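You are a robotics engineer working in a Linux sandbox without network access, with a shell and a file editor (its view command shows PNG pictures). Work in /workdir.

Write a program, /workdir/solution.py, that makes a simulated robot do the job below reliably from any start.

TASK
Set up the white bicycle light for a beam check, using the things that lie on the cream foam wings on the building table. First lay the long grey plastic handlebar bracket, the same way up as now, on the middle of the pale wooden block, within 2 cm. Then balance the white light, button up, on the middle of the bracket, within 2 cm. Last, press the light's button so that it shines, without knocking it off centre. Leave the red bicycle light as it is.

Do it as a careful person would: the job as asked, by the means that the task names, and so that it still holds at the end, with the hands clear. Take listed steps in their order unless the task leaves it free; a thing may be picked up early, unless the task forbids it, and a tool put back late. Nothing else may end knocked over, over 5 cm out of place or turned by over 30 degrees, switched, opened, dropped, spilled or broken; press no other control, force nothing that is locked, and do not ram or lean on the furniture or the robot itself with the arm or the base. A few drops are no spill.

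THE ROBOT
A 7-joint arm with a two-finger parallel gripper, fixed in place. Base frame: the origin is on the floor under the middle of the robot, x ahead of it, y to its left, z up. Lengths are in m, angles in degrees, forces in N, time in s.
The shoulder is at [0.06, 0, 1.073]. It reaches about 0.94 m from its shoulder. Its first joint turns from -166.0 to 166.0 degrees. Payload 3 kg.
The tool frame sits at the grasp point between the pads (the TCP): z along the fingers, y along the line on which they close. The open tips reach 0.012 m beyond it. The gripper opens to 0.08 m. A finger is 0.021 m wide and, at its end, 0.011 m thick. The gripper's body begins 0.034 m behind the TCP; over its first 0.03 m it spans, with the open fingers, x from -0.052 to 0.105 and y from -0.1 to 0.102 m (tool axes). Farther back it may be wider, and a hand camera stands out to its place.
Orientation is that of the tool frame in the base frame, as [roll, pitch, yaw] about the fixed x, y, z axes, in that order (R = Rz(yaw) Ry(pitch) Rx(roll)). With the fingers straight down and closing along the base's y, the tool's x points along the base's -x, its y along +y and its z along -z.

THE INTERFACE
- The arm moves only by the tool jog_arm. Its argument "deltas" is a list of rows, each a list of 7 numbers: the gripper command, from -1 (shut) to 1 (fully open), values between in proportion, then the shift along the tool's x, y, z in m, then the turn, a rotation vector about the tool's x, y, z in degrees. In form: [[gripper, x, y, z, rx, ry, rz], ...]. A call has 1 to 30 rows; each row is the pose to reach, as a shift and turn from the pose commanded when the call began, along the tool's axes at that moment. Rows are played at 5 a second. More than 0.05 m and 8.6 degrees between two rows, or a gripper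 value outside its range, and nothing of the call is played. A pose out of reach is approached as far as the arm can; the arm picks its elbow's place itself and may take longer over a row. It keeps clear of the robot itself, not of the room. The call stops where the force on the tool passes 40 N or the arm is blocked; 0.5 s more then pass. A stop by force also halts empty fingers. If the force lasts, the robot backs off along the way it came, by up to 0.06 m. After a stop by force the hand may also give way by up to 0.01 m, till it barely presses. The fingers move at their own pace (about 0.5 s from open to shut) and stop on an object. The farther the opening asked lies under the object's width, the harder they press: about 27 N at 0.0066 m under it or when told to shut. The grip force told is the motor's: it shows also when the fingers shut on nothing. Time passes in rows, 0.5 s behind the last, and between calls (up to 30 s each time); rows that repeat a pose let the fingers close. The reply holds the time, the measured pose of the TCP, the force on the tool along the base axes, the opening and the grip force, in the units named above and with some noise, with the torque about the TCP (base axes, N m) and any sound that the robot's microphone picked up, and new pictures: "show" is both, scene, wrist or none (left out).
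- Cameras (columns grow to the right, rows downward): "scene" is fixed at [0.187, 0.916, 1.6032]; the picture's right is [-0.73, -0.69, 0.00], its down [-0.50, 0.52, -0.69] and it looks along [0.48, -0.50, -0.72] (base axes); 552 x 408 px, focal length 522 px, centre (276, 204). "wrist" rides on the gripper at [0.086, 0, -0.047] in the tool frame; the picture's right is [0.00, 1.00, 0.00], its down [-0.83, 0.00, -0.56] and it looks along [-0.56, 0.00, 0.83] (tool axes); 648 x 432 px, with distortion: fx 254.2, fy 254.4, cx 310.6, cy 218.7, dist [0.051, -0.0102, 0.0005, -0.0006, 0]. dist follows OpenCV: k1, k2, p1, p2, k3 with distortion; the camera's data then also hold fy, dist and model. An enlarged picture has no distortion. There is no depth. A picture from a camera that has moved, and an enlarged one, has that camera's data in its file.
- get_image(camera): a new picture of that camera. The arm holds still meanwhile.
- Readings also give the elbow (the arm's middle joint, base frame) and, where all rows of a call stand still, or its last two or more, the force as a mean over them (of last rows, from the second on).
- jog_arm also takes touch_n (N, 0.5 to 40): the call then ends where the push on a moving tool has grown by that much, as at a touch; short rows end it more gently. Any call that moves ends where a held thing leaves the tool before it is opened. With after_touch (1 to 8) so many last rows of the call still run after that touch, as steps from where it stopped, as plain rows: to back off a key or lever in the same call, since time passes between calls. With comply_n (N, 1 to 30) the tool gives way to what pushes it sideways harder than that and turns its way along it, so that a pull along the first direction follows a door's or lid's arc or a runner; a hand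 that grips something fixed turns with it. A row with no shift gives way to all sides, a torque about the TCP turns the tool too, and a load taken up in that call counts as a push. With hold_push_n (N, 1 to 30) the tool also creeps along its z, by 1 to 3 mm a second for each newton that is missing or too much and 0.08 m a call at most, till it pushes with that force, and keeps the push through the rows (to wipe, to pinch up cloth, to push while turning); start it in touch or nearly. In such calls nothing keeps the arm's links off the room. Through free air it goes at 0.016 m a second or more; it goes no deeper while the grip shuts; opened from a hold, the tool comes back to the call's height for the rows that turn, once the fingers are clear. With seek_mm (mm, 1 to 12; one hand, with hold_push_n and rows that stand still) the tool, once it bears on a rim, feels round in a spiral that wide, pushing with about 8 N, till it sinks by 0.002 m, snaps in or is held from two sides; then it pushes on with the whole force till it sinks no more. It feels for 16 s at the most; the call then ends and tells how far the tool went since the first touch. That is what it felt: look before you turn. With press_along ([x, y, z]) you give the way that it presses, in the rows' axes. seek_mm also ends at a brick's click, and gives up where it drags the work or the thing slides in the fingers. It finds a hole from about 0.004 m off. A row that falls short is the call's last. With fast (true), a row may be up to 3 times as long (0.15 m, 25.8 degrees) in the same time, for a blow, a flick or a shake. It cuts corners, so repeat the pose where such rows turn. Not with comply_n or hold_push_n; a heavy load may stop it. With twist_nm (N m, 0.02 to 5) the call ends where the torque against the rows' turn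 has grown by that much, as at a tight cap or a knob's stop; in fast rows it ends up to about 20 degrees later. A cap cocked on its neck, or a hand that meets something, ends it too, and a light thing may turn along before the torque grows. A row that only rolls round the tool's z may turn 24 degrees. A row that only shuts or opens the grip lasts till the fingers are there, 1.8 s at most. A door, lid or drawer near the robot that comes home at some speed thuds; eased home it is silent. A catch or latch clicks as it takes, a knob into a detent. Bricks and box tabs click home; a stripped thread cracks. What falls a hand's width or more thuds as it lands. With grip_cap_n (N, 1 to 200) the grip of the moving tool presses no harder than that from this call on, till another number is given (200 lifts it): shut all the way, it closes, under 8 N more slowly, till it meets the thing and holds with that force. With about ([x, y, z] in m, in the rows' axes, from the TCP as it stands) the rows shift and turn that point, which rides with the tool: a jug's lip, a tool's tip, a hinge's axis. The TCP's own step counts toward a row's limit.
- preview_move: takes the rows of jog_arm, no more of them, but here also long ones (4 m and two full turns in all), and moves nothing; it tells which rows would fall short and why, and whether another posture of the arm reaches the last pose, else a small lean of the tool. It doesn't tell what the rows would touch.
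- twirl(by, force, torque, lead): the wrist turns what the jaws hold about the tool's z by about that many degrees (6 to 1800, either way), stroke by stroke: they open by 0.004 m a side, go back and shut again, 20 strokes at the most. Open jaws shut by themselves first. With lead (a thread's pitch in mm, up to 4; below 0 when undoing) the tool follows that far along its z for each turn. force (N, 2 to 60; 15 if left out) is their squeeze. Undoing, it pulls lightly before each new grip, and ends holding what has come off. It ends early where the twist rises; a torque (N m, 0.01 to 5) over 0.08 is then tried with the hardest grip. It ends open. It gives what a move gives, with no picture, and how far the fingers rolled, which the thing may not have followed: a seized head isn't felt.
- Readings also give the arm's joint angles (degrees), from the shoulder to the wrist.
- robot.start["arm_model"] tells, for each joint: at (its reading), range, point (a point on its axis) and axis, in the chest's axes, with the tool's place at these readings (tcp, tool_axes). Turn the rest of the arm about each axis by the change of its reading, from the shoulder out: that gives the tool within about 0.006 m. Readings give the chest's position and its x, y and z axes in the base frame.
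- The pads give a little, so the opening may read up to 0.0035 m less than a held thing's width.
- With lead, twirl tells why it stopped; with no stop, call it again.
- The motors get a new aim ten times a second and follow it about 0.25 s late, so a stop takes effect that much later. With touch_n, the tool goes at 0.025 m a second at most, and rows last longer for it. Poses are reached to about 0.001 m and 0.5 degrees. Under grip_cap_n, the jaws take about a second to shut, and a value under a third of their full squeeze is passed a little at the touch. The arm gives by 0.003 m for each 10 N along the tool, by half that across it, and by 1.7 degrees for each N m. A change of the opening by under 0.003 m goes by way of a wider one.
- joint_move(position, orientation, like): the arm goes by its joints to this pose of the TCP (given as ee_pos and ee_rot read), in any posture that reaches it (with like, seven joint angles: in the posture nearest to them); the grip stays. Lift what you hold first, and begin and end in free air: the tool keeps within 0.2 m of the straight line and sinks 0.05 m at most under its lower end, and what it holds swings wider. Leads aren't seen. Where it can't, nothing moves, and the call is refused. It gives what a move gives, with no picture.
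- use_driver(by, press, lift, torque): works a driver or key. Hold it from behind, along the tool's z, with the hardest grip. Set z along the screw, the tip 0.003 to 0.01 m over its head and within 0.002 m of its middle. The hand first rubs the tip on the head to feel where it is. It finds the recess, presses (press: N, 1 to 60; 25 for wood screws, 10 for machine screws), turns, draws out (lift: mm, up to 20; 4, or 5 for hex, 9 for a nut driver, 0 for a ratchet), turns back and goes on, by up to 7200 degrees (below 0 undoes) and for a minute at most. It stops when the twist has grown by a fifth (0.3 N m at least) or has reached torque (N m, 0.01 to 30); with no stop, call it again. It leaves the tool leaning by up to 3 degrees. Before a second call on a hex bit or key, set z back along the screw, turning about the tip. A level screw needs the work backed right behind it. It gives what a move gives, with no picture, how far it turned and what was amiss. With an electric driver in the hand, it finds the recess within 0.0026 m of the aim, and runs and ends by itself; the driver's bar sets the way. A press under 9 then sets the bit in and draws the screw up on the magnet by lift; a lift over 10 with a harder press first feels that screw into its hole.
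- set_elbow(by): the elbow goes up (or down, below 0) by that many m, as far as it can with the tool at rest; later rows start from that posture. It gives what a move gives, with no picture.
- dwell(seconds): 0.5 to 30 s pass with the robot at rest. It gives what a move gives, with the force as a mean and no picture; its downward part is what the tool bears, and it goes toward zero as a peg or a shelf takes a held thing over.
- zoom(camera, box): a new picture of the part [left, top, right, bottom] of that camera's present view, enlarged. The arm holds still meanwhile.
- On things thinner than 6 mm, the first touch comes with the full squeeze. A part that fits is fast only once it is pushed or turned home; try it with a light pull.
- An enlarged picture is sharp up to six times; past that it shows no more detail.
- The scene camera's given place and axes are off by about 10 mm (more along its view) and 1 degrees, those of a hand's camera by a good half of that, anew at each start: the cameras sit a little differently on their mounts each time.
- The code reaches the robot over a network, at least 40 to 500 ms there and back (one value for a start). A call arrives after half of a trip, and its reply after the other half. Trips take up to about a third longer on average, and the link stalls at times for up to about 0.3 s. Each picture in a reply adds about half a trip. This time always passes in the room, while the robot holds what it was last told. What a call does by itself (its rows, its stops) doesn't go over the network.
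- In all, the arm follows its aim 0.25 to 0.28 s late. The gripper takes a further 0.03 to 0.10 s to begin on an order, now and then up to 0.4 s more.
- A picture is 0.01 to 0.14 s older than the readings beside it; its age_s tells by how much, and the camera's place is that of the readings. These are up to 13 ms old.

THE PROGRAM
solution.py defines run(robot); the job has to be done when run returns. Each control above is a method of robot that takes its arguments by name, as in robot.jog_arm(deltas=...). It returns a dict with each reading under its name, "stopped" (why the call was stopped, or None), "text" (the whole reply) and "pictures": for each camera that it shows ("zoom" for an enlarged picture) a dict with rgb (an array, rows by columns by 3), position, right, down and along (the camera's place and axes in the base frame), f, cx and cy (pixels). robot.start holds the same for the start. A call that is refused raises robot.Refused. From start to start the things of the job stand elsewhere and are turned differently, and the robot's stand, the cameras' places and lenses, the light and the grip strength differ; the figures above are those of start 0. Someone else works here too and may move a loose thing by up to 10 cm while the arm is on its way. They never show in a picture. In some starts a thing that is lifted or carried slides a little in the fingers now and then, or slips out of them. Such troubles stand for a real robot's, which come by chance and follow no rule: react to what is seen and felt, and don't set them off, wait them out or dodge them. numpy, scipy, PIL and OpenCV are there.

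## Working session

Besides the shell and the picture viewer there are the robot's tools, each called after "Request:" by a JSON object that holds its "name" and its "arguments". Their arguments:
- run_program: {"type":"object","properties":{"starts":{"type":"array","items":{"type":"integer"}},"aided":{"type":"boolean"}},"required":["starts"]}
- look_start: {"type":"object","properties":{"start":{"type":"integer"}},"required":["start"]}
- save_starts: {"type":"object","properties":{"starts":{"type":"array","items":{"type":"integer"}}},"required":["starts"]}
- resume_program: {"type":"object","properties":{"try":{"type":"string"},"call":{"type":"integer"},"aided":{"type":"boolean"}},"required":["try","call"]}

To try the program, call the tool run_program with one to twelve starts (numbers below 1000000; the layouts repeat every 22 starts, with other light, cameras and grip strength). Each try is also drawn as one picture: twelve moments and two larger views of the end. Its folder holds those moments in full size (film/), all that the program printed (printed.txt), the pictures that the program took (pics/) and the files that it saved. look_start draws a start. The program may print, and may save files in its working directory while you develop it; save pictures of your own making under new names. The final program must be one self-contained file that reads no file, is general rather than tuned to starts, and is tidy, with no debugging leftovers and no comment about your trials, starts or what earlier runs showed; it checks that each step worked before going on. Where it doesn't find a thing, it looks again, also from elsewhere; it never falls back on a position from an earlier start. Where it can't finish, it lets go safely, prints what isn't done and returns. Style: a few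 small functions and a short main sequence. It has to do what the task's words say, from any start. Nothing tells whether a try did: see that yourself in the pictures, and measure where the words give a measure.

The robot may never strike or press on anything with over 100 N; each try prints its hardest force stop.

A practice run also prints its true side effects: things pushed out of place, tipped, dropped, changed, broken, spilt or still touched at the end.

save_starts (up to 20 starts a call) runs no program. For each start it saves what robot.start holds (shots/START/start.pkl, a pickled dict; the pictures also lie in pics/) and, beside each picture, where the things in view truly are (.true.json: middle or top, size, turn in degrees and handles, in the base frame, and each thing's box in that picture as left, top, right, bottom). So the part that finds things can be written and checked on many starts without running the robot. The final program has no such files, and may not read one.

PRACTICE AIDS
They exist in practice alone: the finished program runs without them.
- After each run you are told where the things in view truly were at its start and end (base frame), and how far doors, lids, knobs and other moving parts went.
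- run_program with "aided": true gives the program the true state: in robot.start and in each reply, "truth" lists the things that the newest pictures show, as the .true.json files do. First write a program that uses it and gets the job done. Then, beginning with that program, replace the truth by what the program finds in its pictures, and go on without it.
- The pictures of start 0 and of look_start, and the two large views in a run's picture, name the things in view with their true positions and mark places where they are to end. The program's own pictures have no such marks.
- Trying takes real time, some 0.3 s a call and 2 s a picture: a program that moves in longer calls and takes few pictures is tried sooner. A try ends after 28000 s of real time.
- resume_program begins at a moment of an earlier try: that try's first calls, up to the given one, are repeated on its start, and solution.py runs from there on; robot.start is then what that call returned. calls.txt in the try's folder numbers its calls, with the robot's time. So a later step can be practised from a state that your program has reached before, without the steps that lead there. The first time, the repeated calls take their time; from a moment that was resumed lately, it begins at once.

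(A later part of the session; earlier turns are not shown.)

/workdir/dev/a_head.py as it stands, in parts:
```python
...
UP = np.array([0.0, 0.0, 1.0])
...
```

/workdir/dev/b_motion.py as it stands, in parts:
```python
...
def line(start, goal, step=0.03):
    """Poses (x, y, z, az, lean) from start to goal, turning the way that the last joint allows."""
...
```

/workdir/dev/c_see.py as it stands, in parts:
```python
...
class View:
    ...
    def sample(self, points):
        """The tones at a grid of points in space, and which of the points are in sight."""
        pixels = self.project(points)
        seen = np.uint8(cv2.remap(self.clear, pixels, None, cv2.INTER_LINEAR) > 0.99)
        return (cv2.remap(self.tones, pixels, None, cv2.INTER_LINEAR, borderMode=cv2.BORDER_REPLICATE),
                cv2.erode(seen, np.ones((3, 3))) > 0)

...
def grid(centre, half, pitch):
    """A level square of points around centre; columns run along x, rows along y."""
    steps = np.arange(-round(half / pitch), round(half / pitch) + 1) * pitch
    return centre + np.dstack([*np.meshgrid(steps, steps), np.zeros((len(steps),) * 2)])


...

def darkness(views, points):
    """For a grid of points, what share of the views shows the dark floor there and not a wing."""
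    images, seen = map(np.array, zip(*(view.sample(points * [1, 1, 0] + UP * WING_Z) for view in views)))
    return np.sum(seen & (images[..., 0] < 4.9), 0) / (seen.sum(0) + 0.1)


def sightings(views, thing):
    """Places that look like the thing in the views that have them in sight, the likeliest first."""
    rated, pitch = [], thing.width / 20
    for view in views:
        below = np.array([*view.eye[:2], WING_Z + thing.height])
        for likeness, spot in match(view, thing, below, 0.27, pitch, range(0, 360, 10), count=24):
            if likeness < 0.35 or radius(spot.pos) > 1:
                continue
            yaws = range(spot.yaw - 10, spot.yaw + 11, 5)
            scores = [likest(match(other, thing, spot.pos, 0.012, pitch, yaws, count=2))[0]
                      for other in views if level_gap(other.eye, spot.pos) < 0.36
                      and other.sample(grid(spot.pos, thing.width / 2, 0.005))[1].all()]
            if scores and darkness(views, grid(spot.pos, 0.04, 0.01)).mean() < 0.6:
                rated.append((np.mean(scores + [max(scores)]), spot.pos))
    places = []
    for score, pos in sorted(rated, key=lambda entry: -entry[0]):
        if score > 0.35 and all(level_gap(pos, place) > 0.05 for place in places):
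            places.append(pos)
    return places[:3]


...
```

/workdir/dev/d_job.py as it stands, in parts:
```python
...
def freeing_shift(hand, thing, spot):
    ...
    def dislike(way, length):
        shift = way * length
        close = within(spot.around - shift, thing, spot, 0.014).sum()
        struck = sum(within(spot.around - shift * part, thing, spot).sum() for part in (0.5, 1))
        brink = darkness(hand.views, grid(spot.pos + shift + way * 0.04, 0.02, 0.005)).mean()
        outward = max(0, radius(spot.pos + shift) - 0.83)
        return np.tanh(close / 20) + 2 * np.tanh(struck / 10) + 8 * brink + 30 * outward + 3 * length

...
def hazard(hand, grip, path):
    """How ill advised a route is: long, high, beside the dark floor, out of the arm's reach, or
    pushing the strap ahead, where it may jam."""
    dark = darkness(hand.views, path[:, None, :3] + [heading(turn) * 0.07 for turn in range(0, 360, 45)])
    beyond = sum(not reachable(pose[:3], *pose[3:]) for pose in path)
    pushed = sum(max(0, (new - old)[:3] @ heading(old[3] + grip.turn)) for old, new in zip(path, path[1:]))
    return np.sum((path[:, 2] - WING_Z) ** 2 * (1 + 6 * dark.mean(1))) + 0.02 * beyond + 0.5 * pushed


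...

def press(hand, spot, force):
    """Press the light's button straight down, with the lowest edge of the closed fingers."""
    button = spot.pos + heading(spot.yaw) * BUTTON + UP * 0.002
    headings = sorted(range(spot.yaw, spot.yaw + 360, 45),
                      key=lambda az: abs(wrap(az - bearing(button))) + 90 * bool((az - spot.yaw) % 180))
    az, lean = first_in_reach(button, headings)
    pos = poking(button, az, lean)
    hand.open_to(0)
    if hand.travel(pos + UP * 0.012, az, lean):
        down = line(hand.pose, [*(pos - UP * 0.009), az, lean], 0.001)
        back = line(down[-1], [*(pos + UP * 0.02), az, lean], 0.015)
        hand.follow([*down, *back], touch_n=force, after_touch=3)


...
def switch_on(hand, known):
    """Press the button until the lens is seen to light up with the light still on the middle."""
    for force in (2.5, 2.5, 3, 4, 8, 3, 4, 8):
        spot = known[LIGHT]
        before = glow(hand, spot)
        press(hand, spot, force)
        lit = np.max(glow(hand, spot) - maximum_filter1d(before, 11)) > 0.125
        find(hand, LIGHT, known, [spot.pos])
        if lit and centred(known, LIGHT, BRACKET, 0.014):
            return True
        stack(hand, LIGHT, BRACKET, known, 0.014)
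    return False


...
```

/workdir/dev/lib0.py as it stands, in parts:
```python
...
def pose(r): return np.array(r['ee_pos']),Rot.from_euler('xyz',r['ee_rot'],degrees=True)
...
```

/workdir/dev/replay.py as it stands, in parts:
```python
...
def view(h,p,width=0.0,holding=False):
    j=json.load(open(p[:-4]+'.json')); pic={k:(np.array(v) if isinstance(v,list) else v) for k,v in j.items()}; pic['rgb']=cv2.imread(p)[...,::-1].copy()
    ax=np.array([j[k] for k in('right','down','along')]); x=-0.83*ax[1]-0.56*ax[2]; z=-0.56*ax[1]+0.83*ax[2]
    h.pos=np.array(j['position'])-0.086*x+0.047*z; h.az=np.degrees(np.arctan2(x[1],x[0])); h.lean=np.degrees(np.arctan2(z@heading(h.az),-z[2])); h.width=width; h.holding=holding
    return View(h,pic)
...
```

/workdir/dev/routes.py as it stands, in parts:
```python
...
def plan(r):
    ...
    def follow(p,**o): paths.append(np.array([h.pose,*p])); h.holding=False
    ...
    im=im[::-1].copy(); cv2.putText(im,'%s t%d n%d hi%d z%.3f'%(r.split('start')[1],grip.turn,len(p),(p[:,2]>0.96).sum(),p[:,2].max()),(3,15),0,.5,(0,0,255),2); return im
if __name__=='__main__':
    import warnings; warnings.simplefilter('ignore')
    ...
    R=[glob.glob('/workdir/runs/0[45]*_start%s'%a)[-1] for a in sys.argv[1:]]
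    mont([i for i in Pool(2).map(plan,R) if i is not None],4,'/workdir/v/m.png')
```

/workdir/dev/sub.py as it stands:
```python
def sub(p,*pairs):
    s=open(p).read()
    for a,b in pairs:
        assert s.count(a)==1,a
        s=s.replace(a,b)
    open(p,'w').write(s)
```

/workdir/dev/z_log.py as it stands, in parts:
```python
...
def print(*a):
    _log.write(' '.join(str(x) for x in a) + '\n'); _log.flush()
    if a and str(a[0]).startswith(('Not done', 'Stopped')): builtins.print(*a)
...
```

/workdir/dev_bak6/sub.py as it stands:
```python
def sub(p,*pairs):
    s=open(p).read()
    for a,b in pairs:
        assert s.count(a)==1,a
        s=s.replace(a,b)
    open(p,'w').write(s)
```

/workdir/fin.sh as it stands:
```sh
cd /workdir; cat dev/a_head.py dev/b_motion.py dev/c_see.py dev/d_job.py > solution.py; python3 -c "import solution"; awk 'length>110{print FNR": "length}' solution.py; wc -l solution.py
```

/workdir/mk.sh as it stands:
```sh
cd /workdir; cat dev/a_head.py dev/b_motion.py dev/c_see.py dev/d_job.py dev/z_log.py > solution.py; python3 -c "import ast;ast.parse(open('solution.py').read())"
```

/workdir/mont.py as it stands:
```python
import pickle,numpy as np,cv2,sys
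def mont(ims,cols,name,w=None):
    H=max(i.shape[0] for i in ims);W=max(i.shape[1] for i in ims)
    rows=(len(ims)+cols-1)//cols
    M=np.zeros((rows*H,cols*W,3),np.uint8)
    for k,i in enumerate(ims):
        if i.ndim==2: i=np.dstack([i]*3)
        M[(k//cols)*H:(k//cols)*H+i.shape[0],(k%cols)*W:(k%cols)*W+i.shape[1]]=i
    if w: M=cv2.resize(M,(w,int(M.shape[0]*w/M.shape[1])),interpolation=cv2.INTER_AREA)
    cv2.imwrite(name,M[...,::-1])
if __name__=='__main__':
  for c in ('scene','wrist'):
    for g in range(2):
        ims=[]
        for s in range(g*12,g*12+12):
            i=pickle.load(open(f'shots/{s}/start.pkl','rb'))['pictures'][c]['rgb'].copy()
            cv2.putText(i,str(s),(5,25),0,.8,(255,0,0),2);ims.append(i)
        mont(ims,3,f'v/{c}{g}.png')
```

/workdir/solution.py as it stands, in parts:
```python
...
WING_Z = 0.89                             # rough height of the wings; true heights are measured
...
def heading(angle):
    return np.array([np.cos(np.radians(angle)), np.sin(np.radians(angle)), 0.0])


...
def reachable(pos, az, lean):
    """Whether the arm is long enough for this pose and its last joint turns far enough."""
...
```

```bash
cd /workdir && for r in runs/05[567]*; do grep RESULT $r/log.txt | cut -c8-200; done
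```

```text
case 051_start100 err [-1  2  0] 2 tilt 3
E ON  0.57 0.00 (16, ['heard: click'], None) [1. 1. 0.] -152.0 3
E OFF 0.00 0.68 (16, ['heard: click'], None) [1. 0. 0.] -152.0 3
E ON  0.67 0.00 (16, ['heard: click'], None) [1. 1. 0.] -152.0 3
G OFF 0.00 0.51 (16, ['heard: click'], None) [1. 1. 0.] -152.0 3
E ON  0.50 0.00 (16, ['heard: click'], None) [3. 0. 0.] -152.0 3
E OFF 0.00 0.50 (18, ['heard: click'], None) [0. 0. 0.] -152.0 3
F ON  0.50 0.00 (18, ['heard: click'], None) [1. 1. 0.] -152.0 3
E OFF 0.00 0.60 (18, ['heard: click'], None) [1. 0. 0.] -152.0 3
E ON  0.50 0.00 (18, ['heard: click'], None) [0. 1. 0.] -152.0 3
G OFF 0.00 0.42 (18, ['heard: click'], None) [1. 0. 0.] -152.0 3
E ON  0.43 0.00 (18, ['heard: click'], None) [ 1.  1. -1.] -152.0 3
F OFF 0.00 0.51 (18, ['heard: click'], None) [1. 0. 0.] -151.0 3
case 049_start89 err [ 1  0 20] 2 tilt 3
E ON  0.19 -0.17 (0, [], None) [-27. -14.   0.] -154.0 3
E OFF -0.17 0.19 (0, [], None) [0. 0. 0.] -154.0 3
E --- 0.00 0.00 (0, [], None) [0. 0. 0.] -154.0 3
G --- 0.00 0.00 (0, [], None) [0. 0. 0.] -154.0 3
E --- 0.00 0.00 (0, [], None) [0. 0. 0.] -154.0 3
E --- 0.00 0.00 (0, [], None) [0. 0. 0.] -154.0 3
F --- 0.00 0.00 (0, [], None) [0. 0. 0.] -154.0 3
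E --- 0.00 0.00 (0, [], None) [0. 0. 0.] -154.0 3
E --- 0.00 0.00 (0, [], None) [0. 0. 0.] -154.0 3
G --- 0.00 0.00 (0, [], None) [0. 0. 0.] -154.0 3
E --- 0.00 0.00 (0, [], None) [0. 0. 0.] -154.0 3
F --- 0.00 0.00 (0, [], None) [0. 0. 0.] -154.0 3
case 049_start86 err [ 1 -1  0] -1 tilt 5
E ON  0.57 0.00 (0, ['heard: click'], None) [1. 1. 0.] -151.0 5
E OFF 0.00 0.59 (0, ['heard: click'], None) [0. 0. 0.] -151.0 5
E ON  0.62 0.00 (0, ['heard: click'], None) [ 0. -1.  0.] -151.0 5
G OFF 0.00 0.61 (0, ['heard: click'], None) [0. 0. 0.] -151.0 5
E ON  0.61 0.00 (0, ['heard: click'], None) [-1.  0.  0.] -151.0 5
E OFF 0.00 0.58 (0, ['heard: click'], None) [0. 0. 0.] -151.0 5
F ON  0.51 0.00 (0, ['heard: click'], None) [-1.  0.  0.] -151.0 6
E OFF 0.00 0.59 (0, ['heard: click'], None) [0. 0. 0.] -151.0 6
E ON  0.60 0.00 (0, ['heard: click'], None) [0. 1. 0.] -151.0 5
G OFF 0.00 0.61 (0, ['heard: click'], None) [1. 0. 0.] -151.0 5
E ON  0.62 0.00 (0, ['heard: click'], None) [0. 0. 0.] -151.0 5
F OFF 0.00 0.62 (0, ['heard: click'], None) [-1.  0.  0.] -151.0 5
```

```bash
cd /workdir && cp -r dev dev_bak7 && python3 - <<'E'
import sys; sys.path.insert(0,'dev')
from sub import sub
sub('dev/d_job.py',
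('''def press(hand, spot, force):
    """Press the light's button straight down, with the lowest edge of the closed fingers."""''',
'''def press(hand, spot, depth):
    """Press the light's button straight down, with the lowest edge of the closed fingers. The stroke
    is brisk, since a button that is held half way down chatters."""'''),
('''        down = line(hand.pose, [*(pos - UP * 0.009), az, lean], 0.001)
        back = line(down[-1], [*(pos + UP * 0.02), az, lean], 0.015)
        hand.follow([*down, *back], touch_n=force, after_touch=3)
''','''        stroke = (0.006, 0, -depth, -depth, 0.006, 0.02)
        hand.follow([np.array([*(pos + UP * height), az, lean]) for height in stroke])
'''),
("    for force in (2.5, 2.5, 3, 4, 8, 3, 4, 8):","    for depth in np.linspace(0.007, 0.011, 7):"),
("        press(hand, spot, force)","        press(hand, spot, depth)"))
E
sh fin.sh && python3 dev/routes.py 107 97 106 91 2>&1 | tail -5
```

```text
896 solution.py
```

View /workdir/v/m.png

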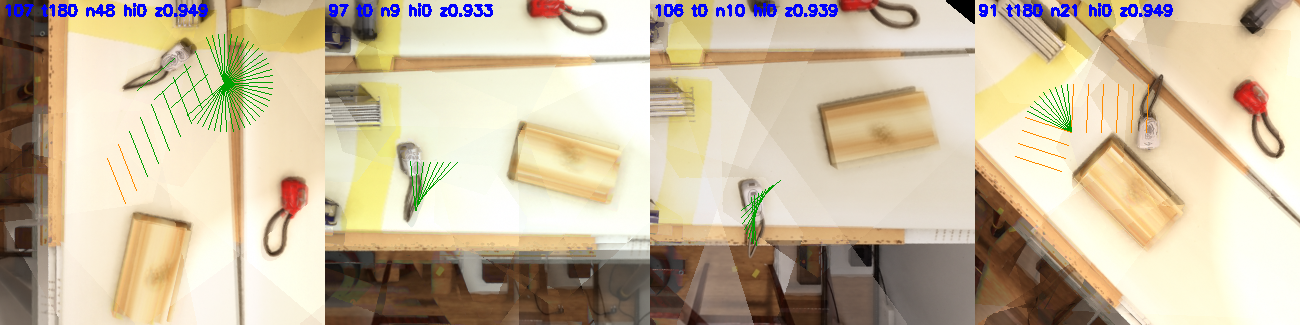

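```bash
cd /workdir && python3 - <<'E'
import sys; sys.path.insert(0,'dev')
from sub import sub
sub('dev/c_see.py',
('''def darkness(views, points):
    """For a grid of points, what share of the views shows the dark floor there and not a wing."""
    images, seen = map(np.array, zip(*(view.sample(points * [1, 1, 0] + UP * WING_Z) for view in views)))
    return np.sum(seen & (images[..., 0] < 4.9), 0) / (seen.sum(0) + 0.1)
''','''def showing(views, points, test):
    """For a grid of points on the wings' level, what share of the views shows tones that pass the test."""
    images, seen = map(np.array, zip(*(view.sample(points * [1, 1, 0] + UP * WING_Z) for view in views)))
    return np.sum(seen & test(images), 0) / (seen.sum(0) + 0.1)


def dark_floor(images):
    return images[..., 0] < 4.9


def bare_board(images):
    """Which points are much browner than others in their row, like the board beside a wing."""
    brown = images[..., 1] - images[..., 2]
    return brown > brown.min(-1, keepdims=True) + 0.3
'''),
("darkness(views, grid(spot.pos, 0.04, 0.01)).mean()","showing(views, grid(spot.pos, 0.04, 0.01), dark_floor).mean()"))
sub('dev/d_job.py',
("darkness(hand.views, grid(spot.pos + shift + way * 0.04, 0.02, 0.005)).mean()","showing(hand.views, grid(spot.pos + shift + way * 0.04, 0.02, 0.005), dark_floor).mean()"),
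('''    """How ill advised a route is: long, high, beside the dark floor, out of the arm's reach, or
    pushing the strap ahead, where it may jam."""
    dark = darkness(hand.views, path[:, None, :3] + [heading(turn) * 0.07 for turn in range(0, 360, 45)])
    beyond = sum(not reachable(pose[:3], *pose[3:]) for pose in path)
    pushed = sum(max(0, (new - old)[:3] @ heading(old[3] + grip.turn)) for old, new in zip(path, path[1:]))
    return np.sum((path[:, 2] - WING_Z) ** 2 * (1 + 6 * dark.mean(1))) + 0.02 * beyond + 0.5 * pushed
''','''    """How ill advised a route is: long, high, beside the dark floor, out of the arm's reach, or likely
    to jam the strap, by pushing it ahead or by sweeping its tip over the edge of a wing."""
    ring = np.array([heading(turn) for turn in range(0, 360, 45)])
    dark = showing(hand.views, path[:, None, :3] + ring * 0.07, dark_floor).mean(1)
    beyond = sum(not reachable(pose[:3], *pose[3:]) for pose in path)
    ways = np.array([heading(az + grip.turn) for az in path[:, 3]])
    tips = path[:, :3] * [1, 1, 0] + ways * 0.07
    brink = showing(hand.views, tips[:, None] + ring * 0.02, bare_board).mean(1)
    moves = np.gradient(tips, axis=0)
    ahead = np.sum(moves * ways, 1)
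    jam = 0.5 * np.maximum(ahead, 0) + 10 * brink * np.maximum(ahead + 0.7 * np.linalg.norm(moves, axis=1), 0)
    return np.sum((path[:, 2] - WING_Z) ** 2 * (1 + 6 * dark) + jam) + 0.02 * beyond
'''))
E
grep -n darkness dev/[a-d]_*.py; cp solution.py /tmp/sol_old.py; ls -d runs/049* runs/05[12]* | tr '\n' ' '
time python3 dev/routes.py 86 87 88 89 90 91 92 93 94 95 96 97 98 99 100 101 102 103 104 105 106 107 2>&1 | tail -5; cp v/m.png v/old_routes.png
```

```text
runs/049_start86 runs/049_start87 runs/049_start88 runs/049_start89 runs/049_start90 runs/049_start91 runs/049_start92 runs/049_start93 runs/049_start94 runs/049_start95 runs/051_start100 runs/051_start101 runs/051_start96 runs/051_start97 runs/051_start98 runs/051_start99 runs/052_start102 runs/052_start103 runs/052_start104 runs/052_start105 runs/052_start106 runs/052_start107     return self._map_async(func, iterable, mapstar, chunksize).get()
           ~~~~~~~~~~~~~~~~~~~~~~~~~~~~~~~~~~~~~~~~~~~~~~~~~~~~~~~^^
    raise self._value
KeyError: 36
real	2m58.357s
user	5m35.200s
sys	0m4.625s
```

```bash
cd /workdir && python3 - <<'E'
import sys; sys.path.insert(0,'dev')
from sub import sub
sub('dev/routes.py',("if __name__=='__main__':","def safe(r):\n    try: return plan(r)\n    except KeyError as e: print('skip',r,e)\nif __name__=='__main__':"),("map(plan,R) if i is not None],4,","map(safe,R) if i is not None],5,"))
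E
time python3 dev/routes.py 86 87 88 89 90 91 92 93 94 95 96 97 98 99 100 101 102 103 104 105 106 107 2>&1 | tail -5; cp v/m.png v/old_routes.png; sh fin.sh; time python3 dev/routes.py 86 87 88 89 90 91 92 93 94 95 96 97 98 99 100 101 102 103 104 105 106 107 2>&1 | tail -5
```

```text
skip /workdir/runs/056_start89 36
skip /workdir/runs/055_start100 37
skip /workdir/runs/057_start86 36
912 solution.py
skip /workdir/runs/056_start89 36
skip /workdir/runs/055_start100 37
skip /workdir/runs/057_start86 36
real	1m22.648s
user	2m36.027s
sys	0m3.237s

real	0m41.105s
user	1m17.782s
sys	0m1.870s
```

View /workdir/v/old_routes.png

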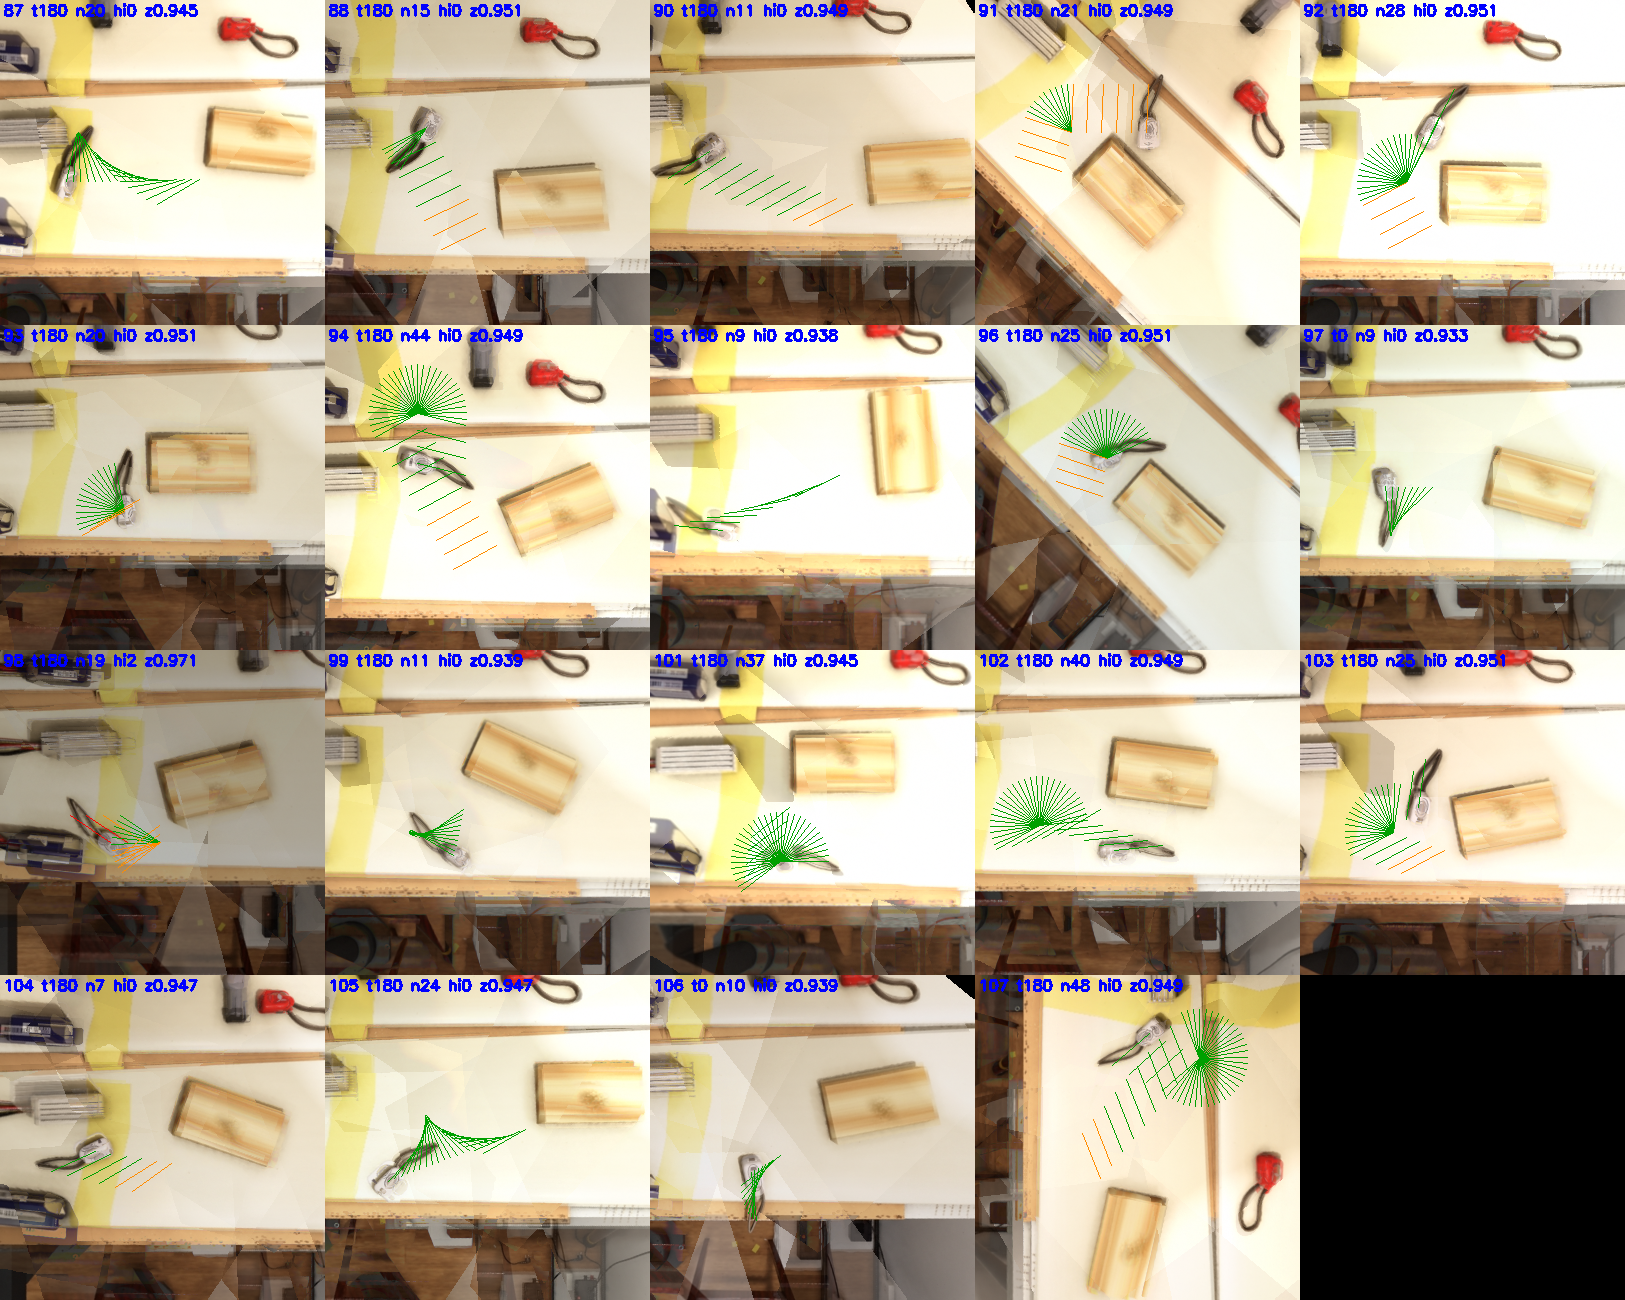

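View /workdir/v/m.png

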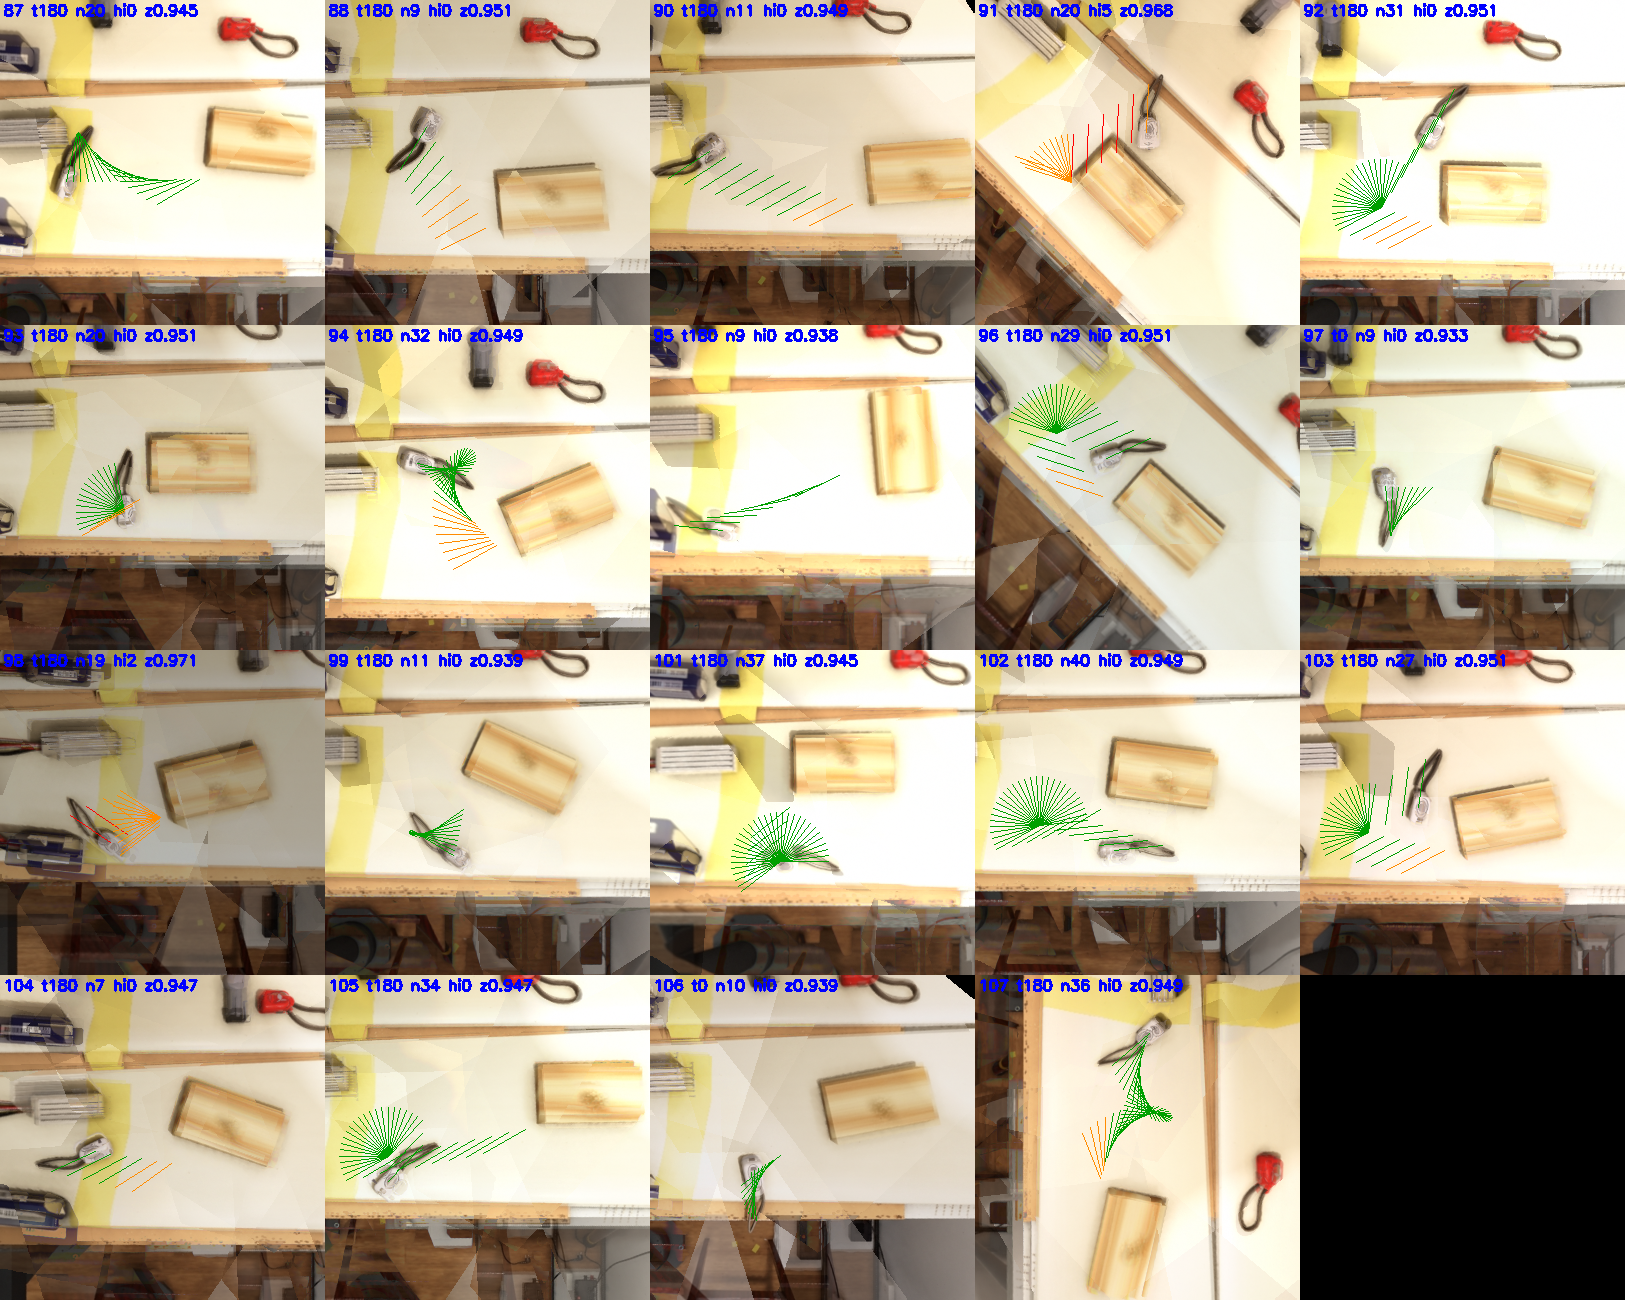

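```bash
cd /workdir && sh fin.sh && cp solution.py final_v5.py && python3 -m pyflakes solution.py
```

```text
912 solution.py
python3.13: No module named pyflakes
```

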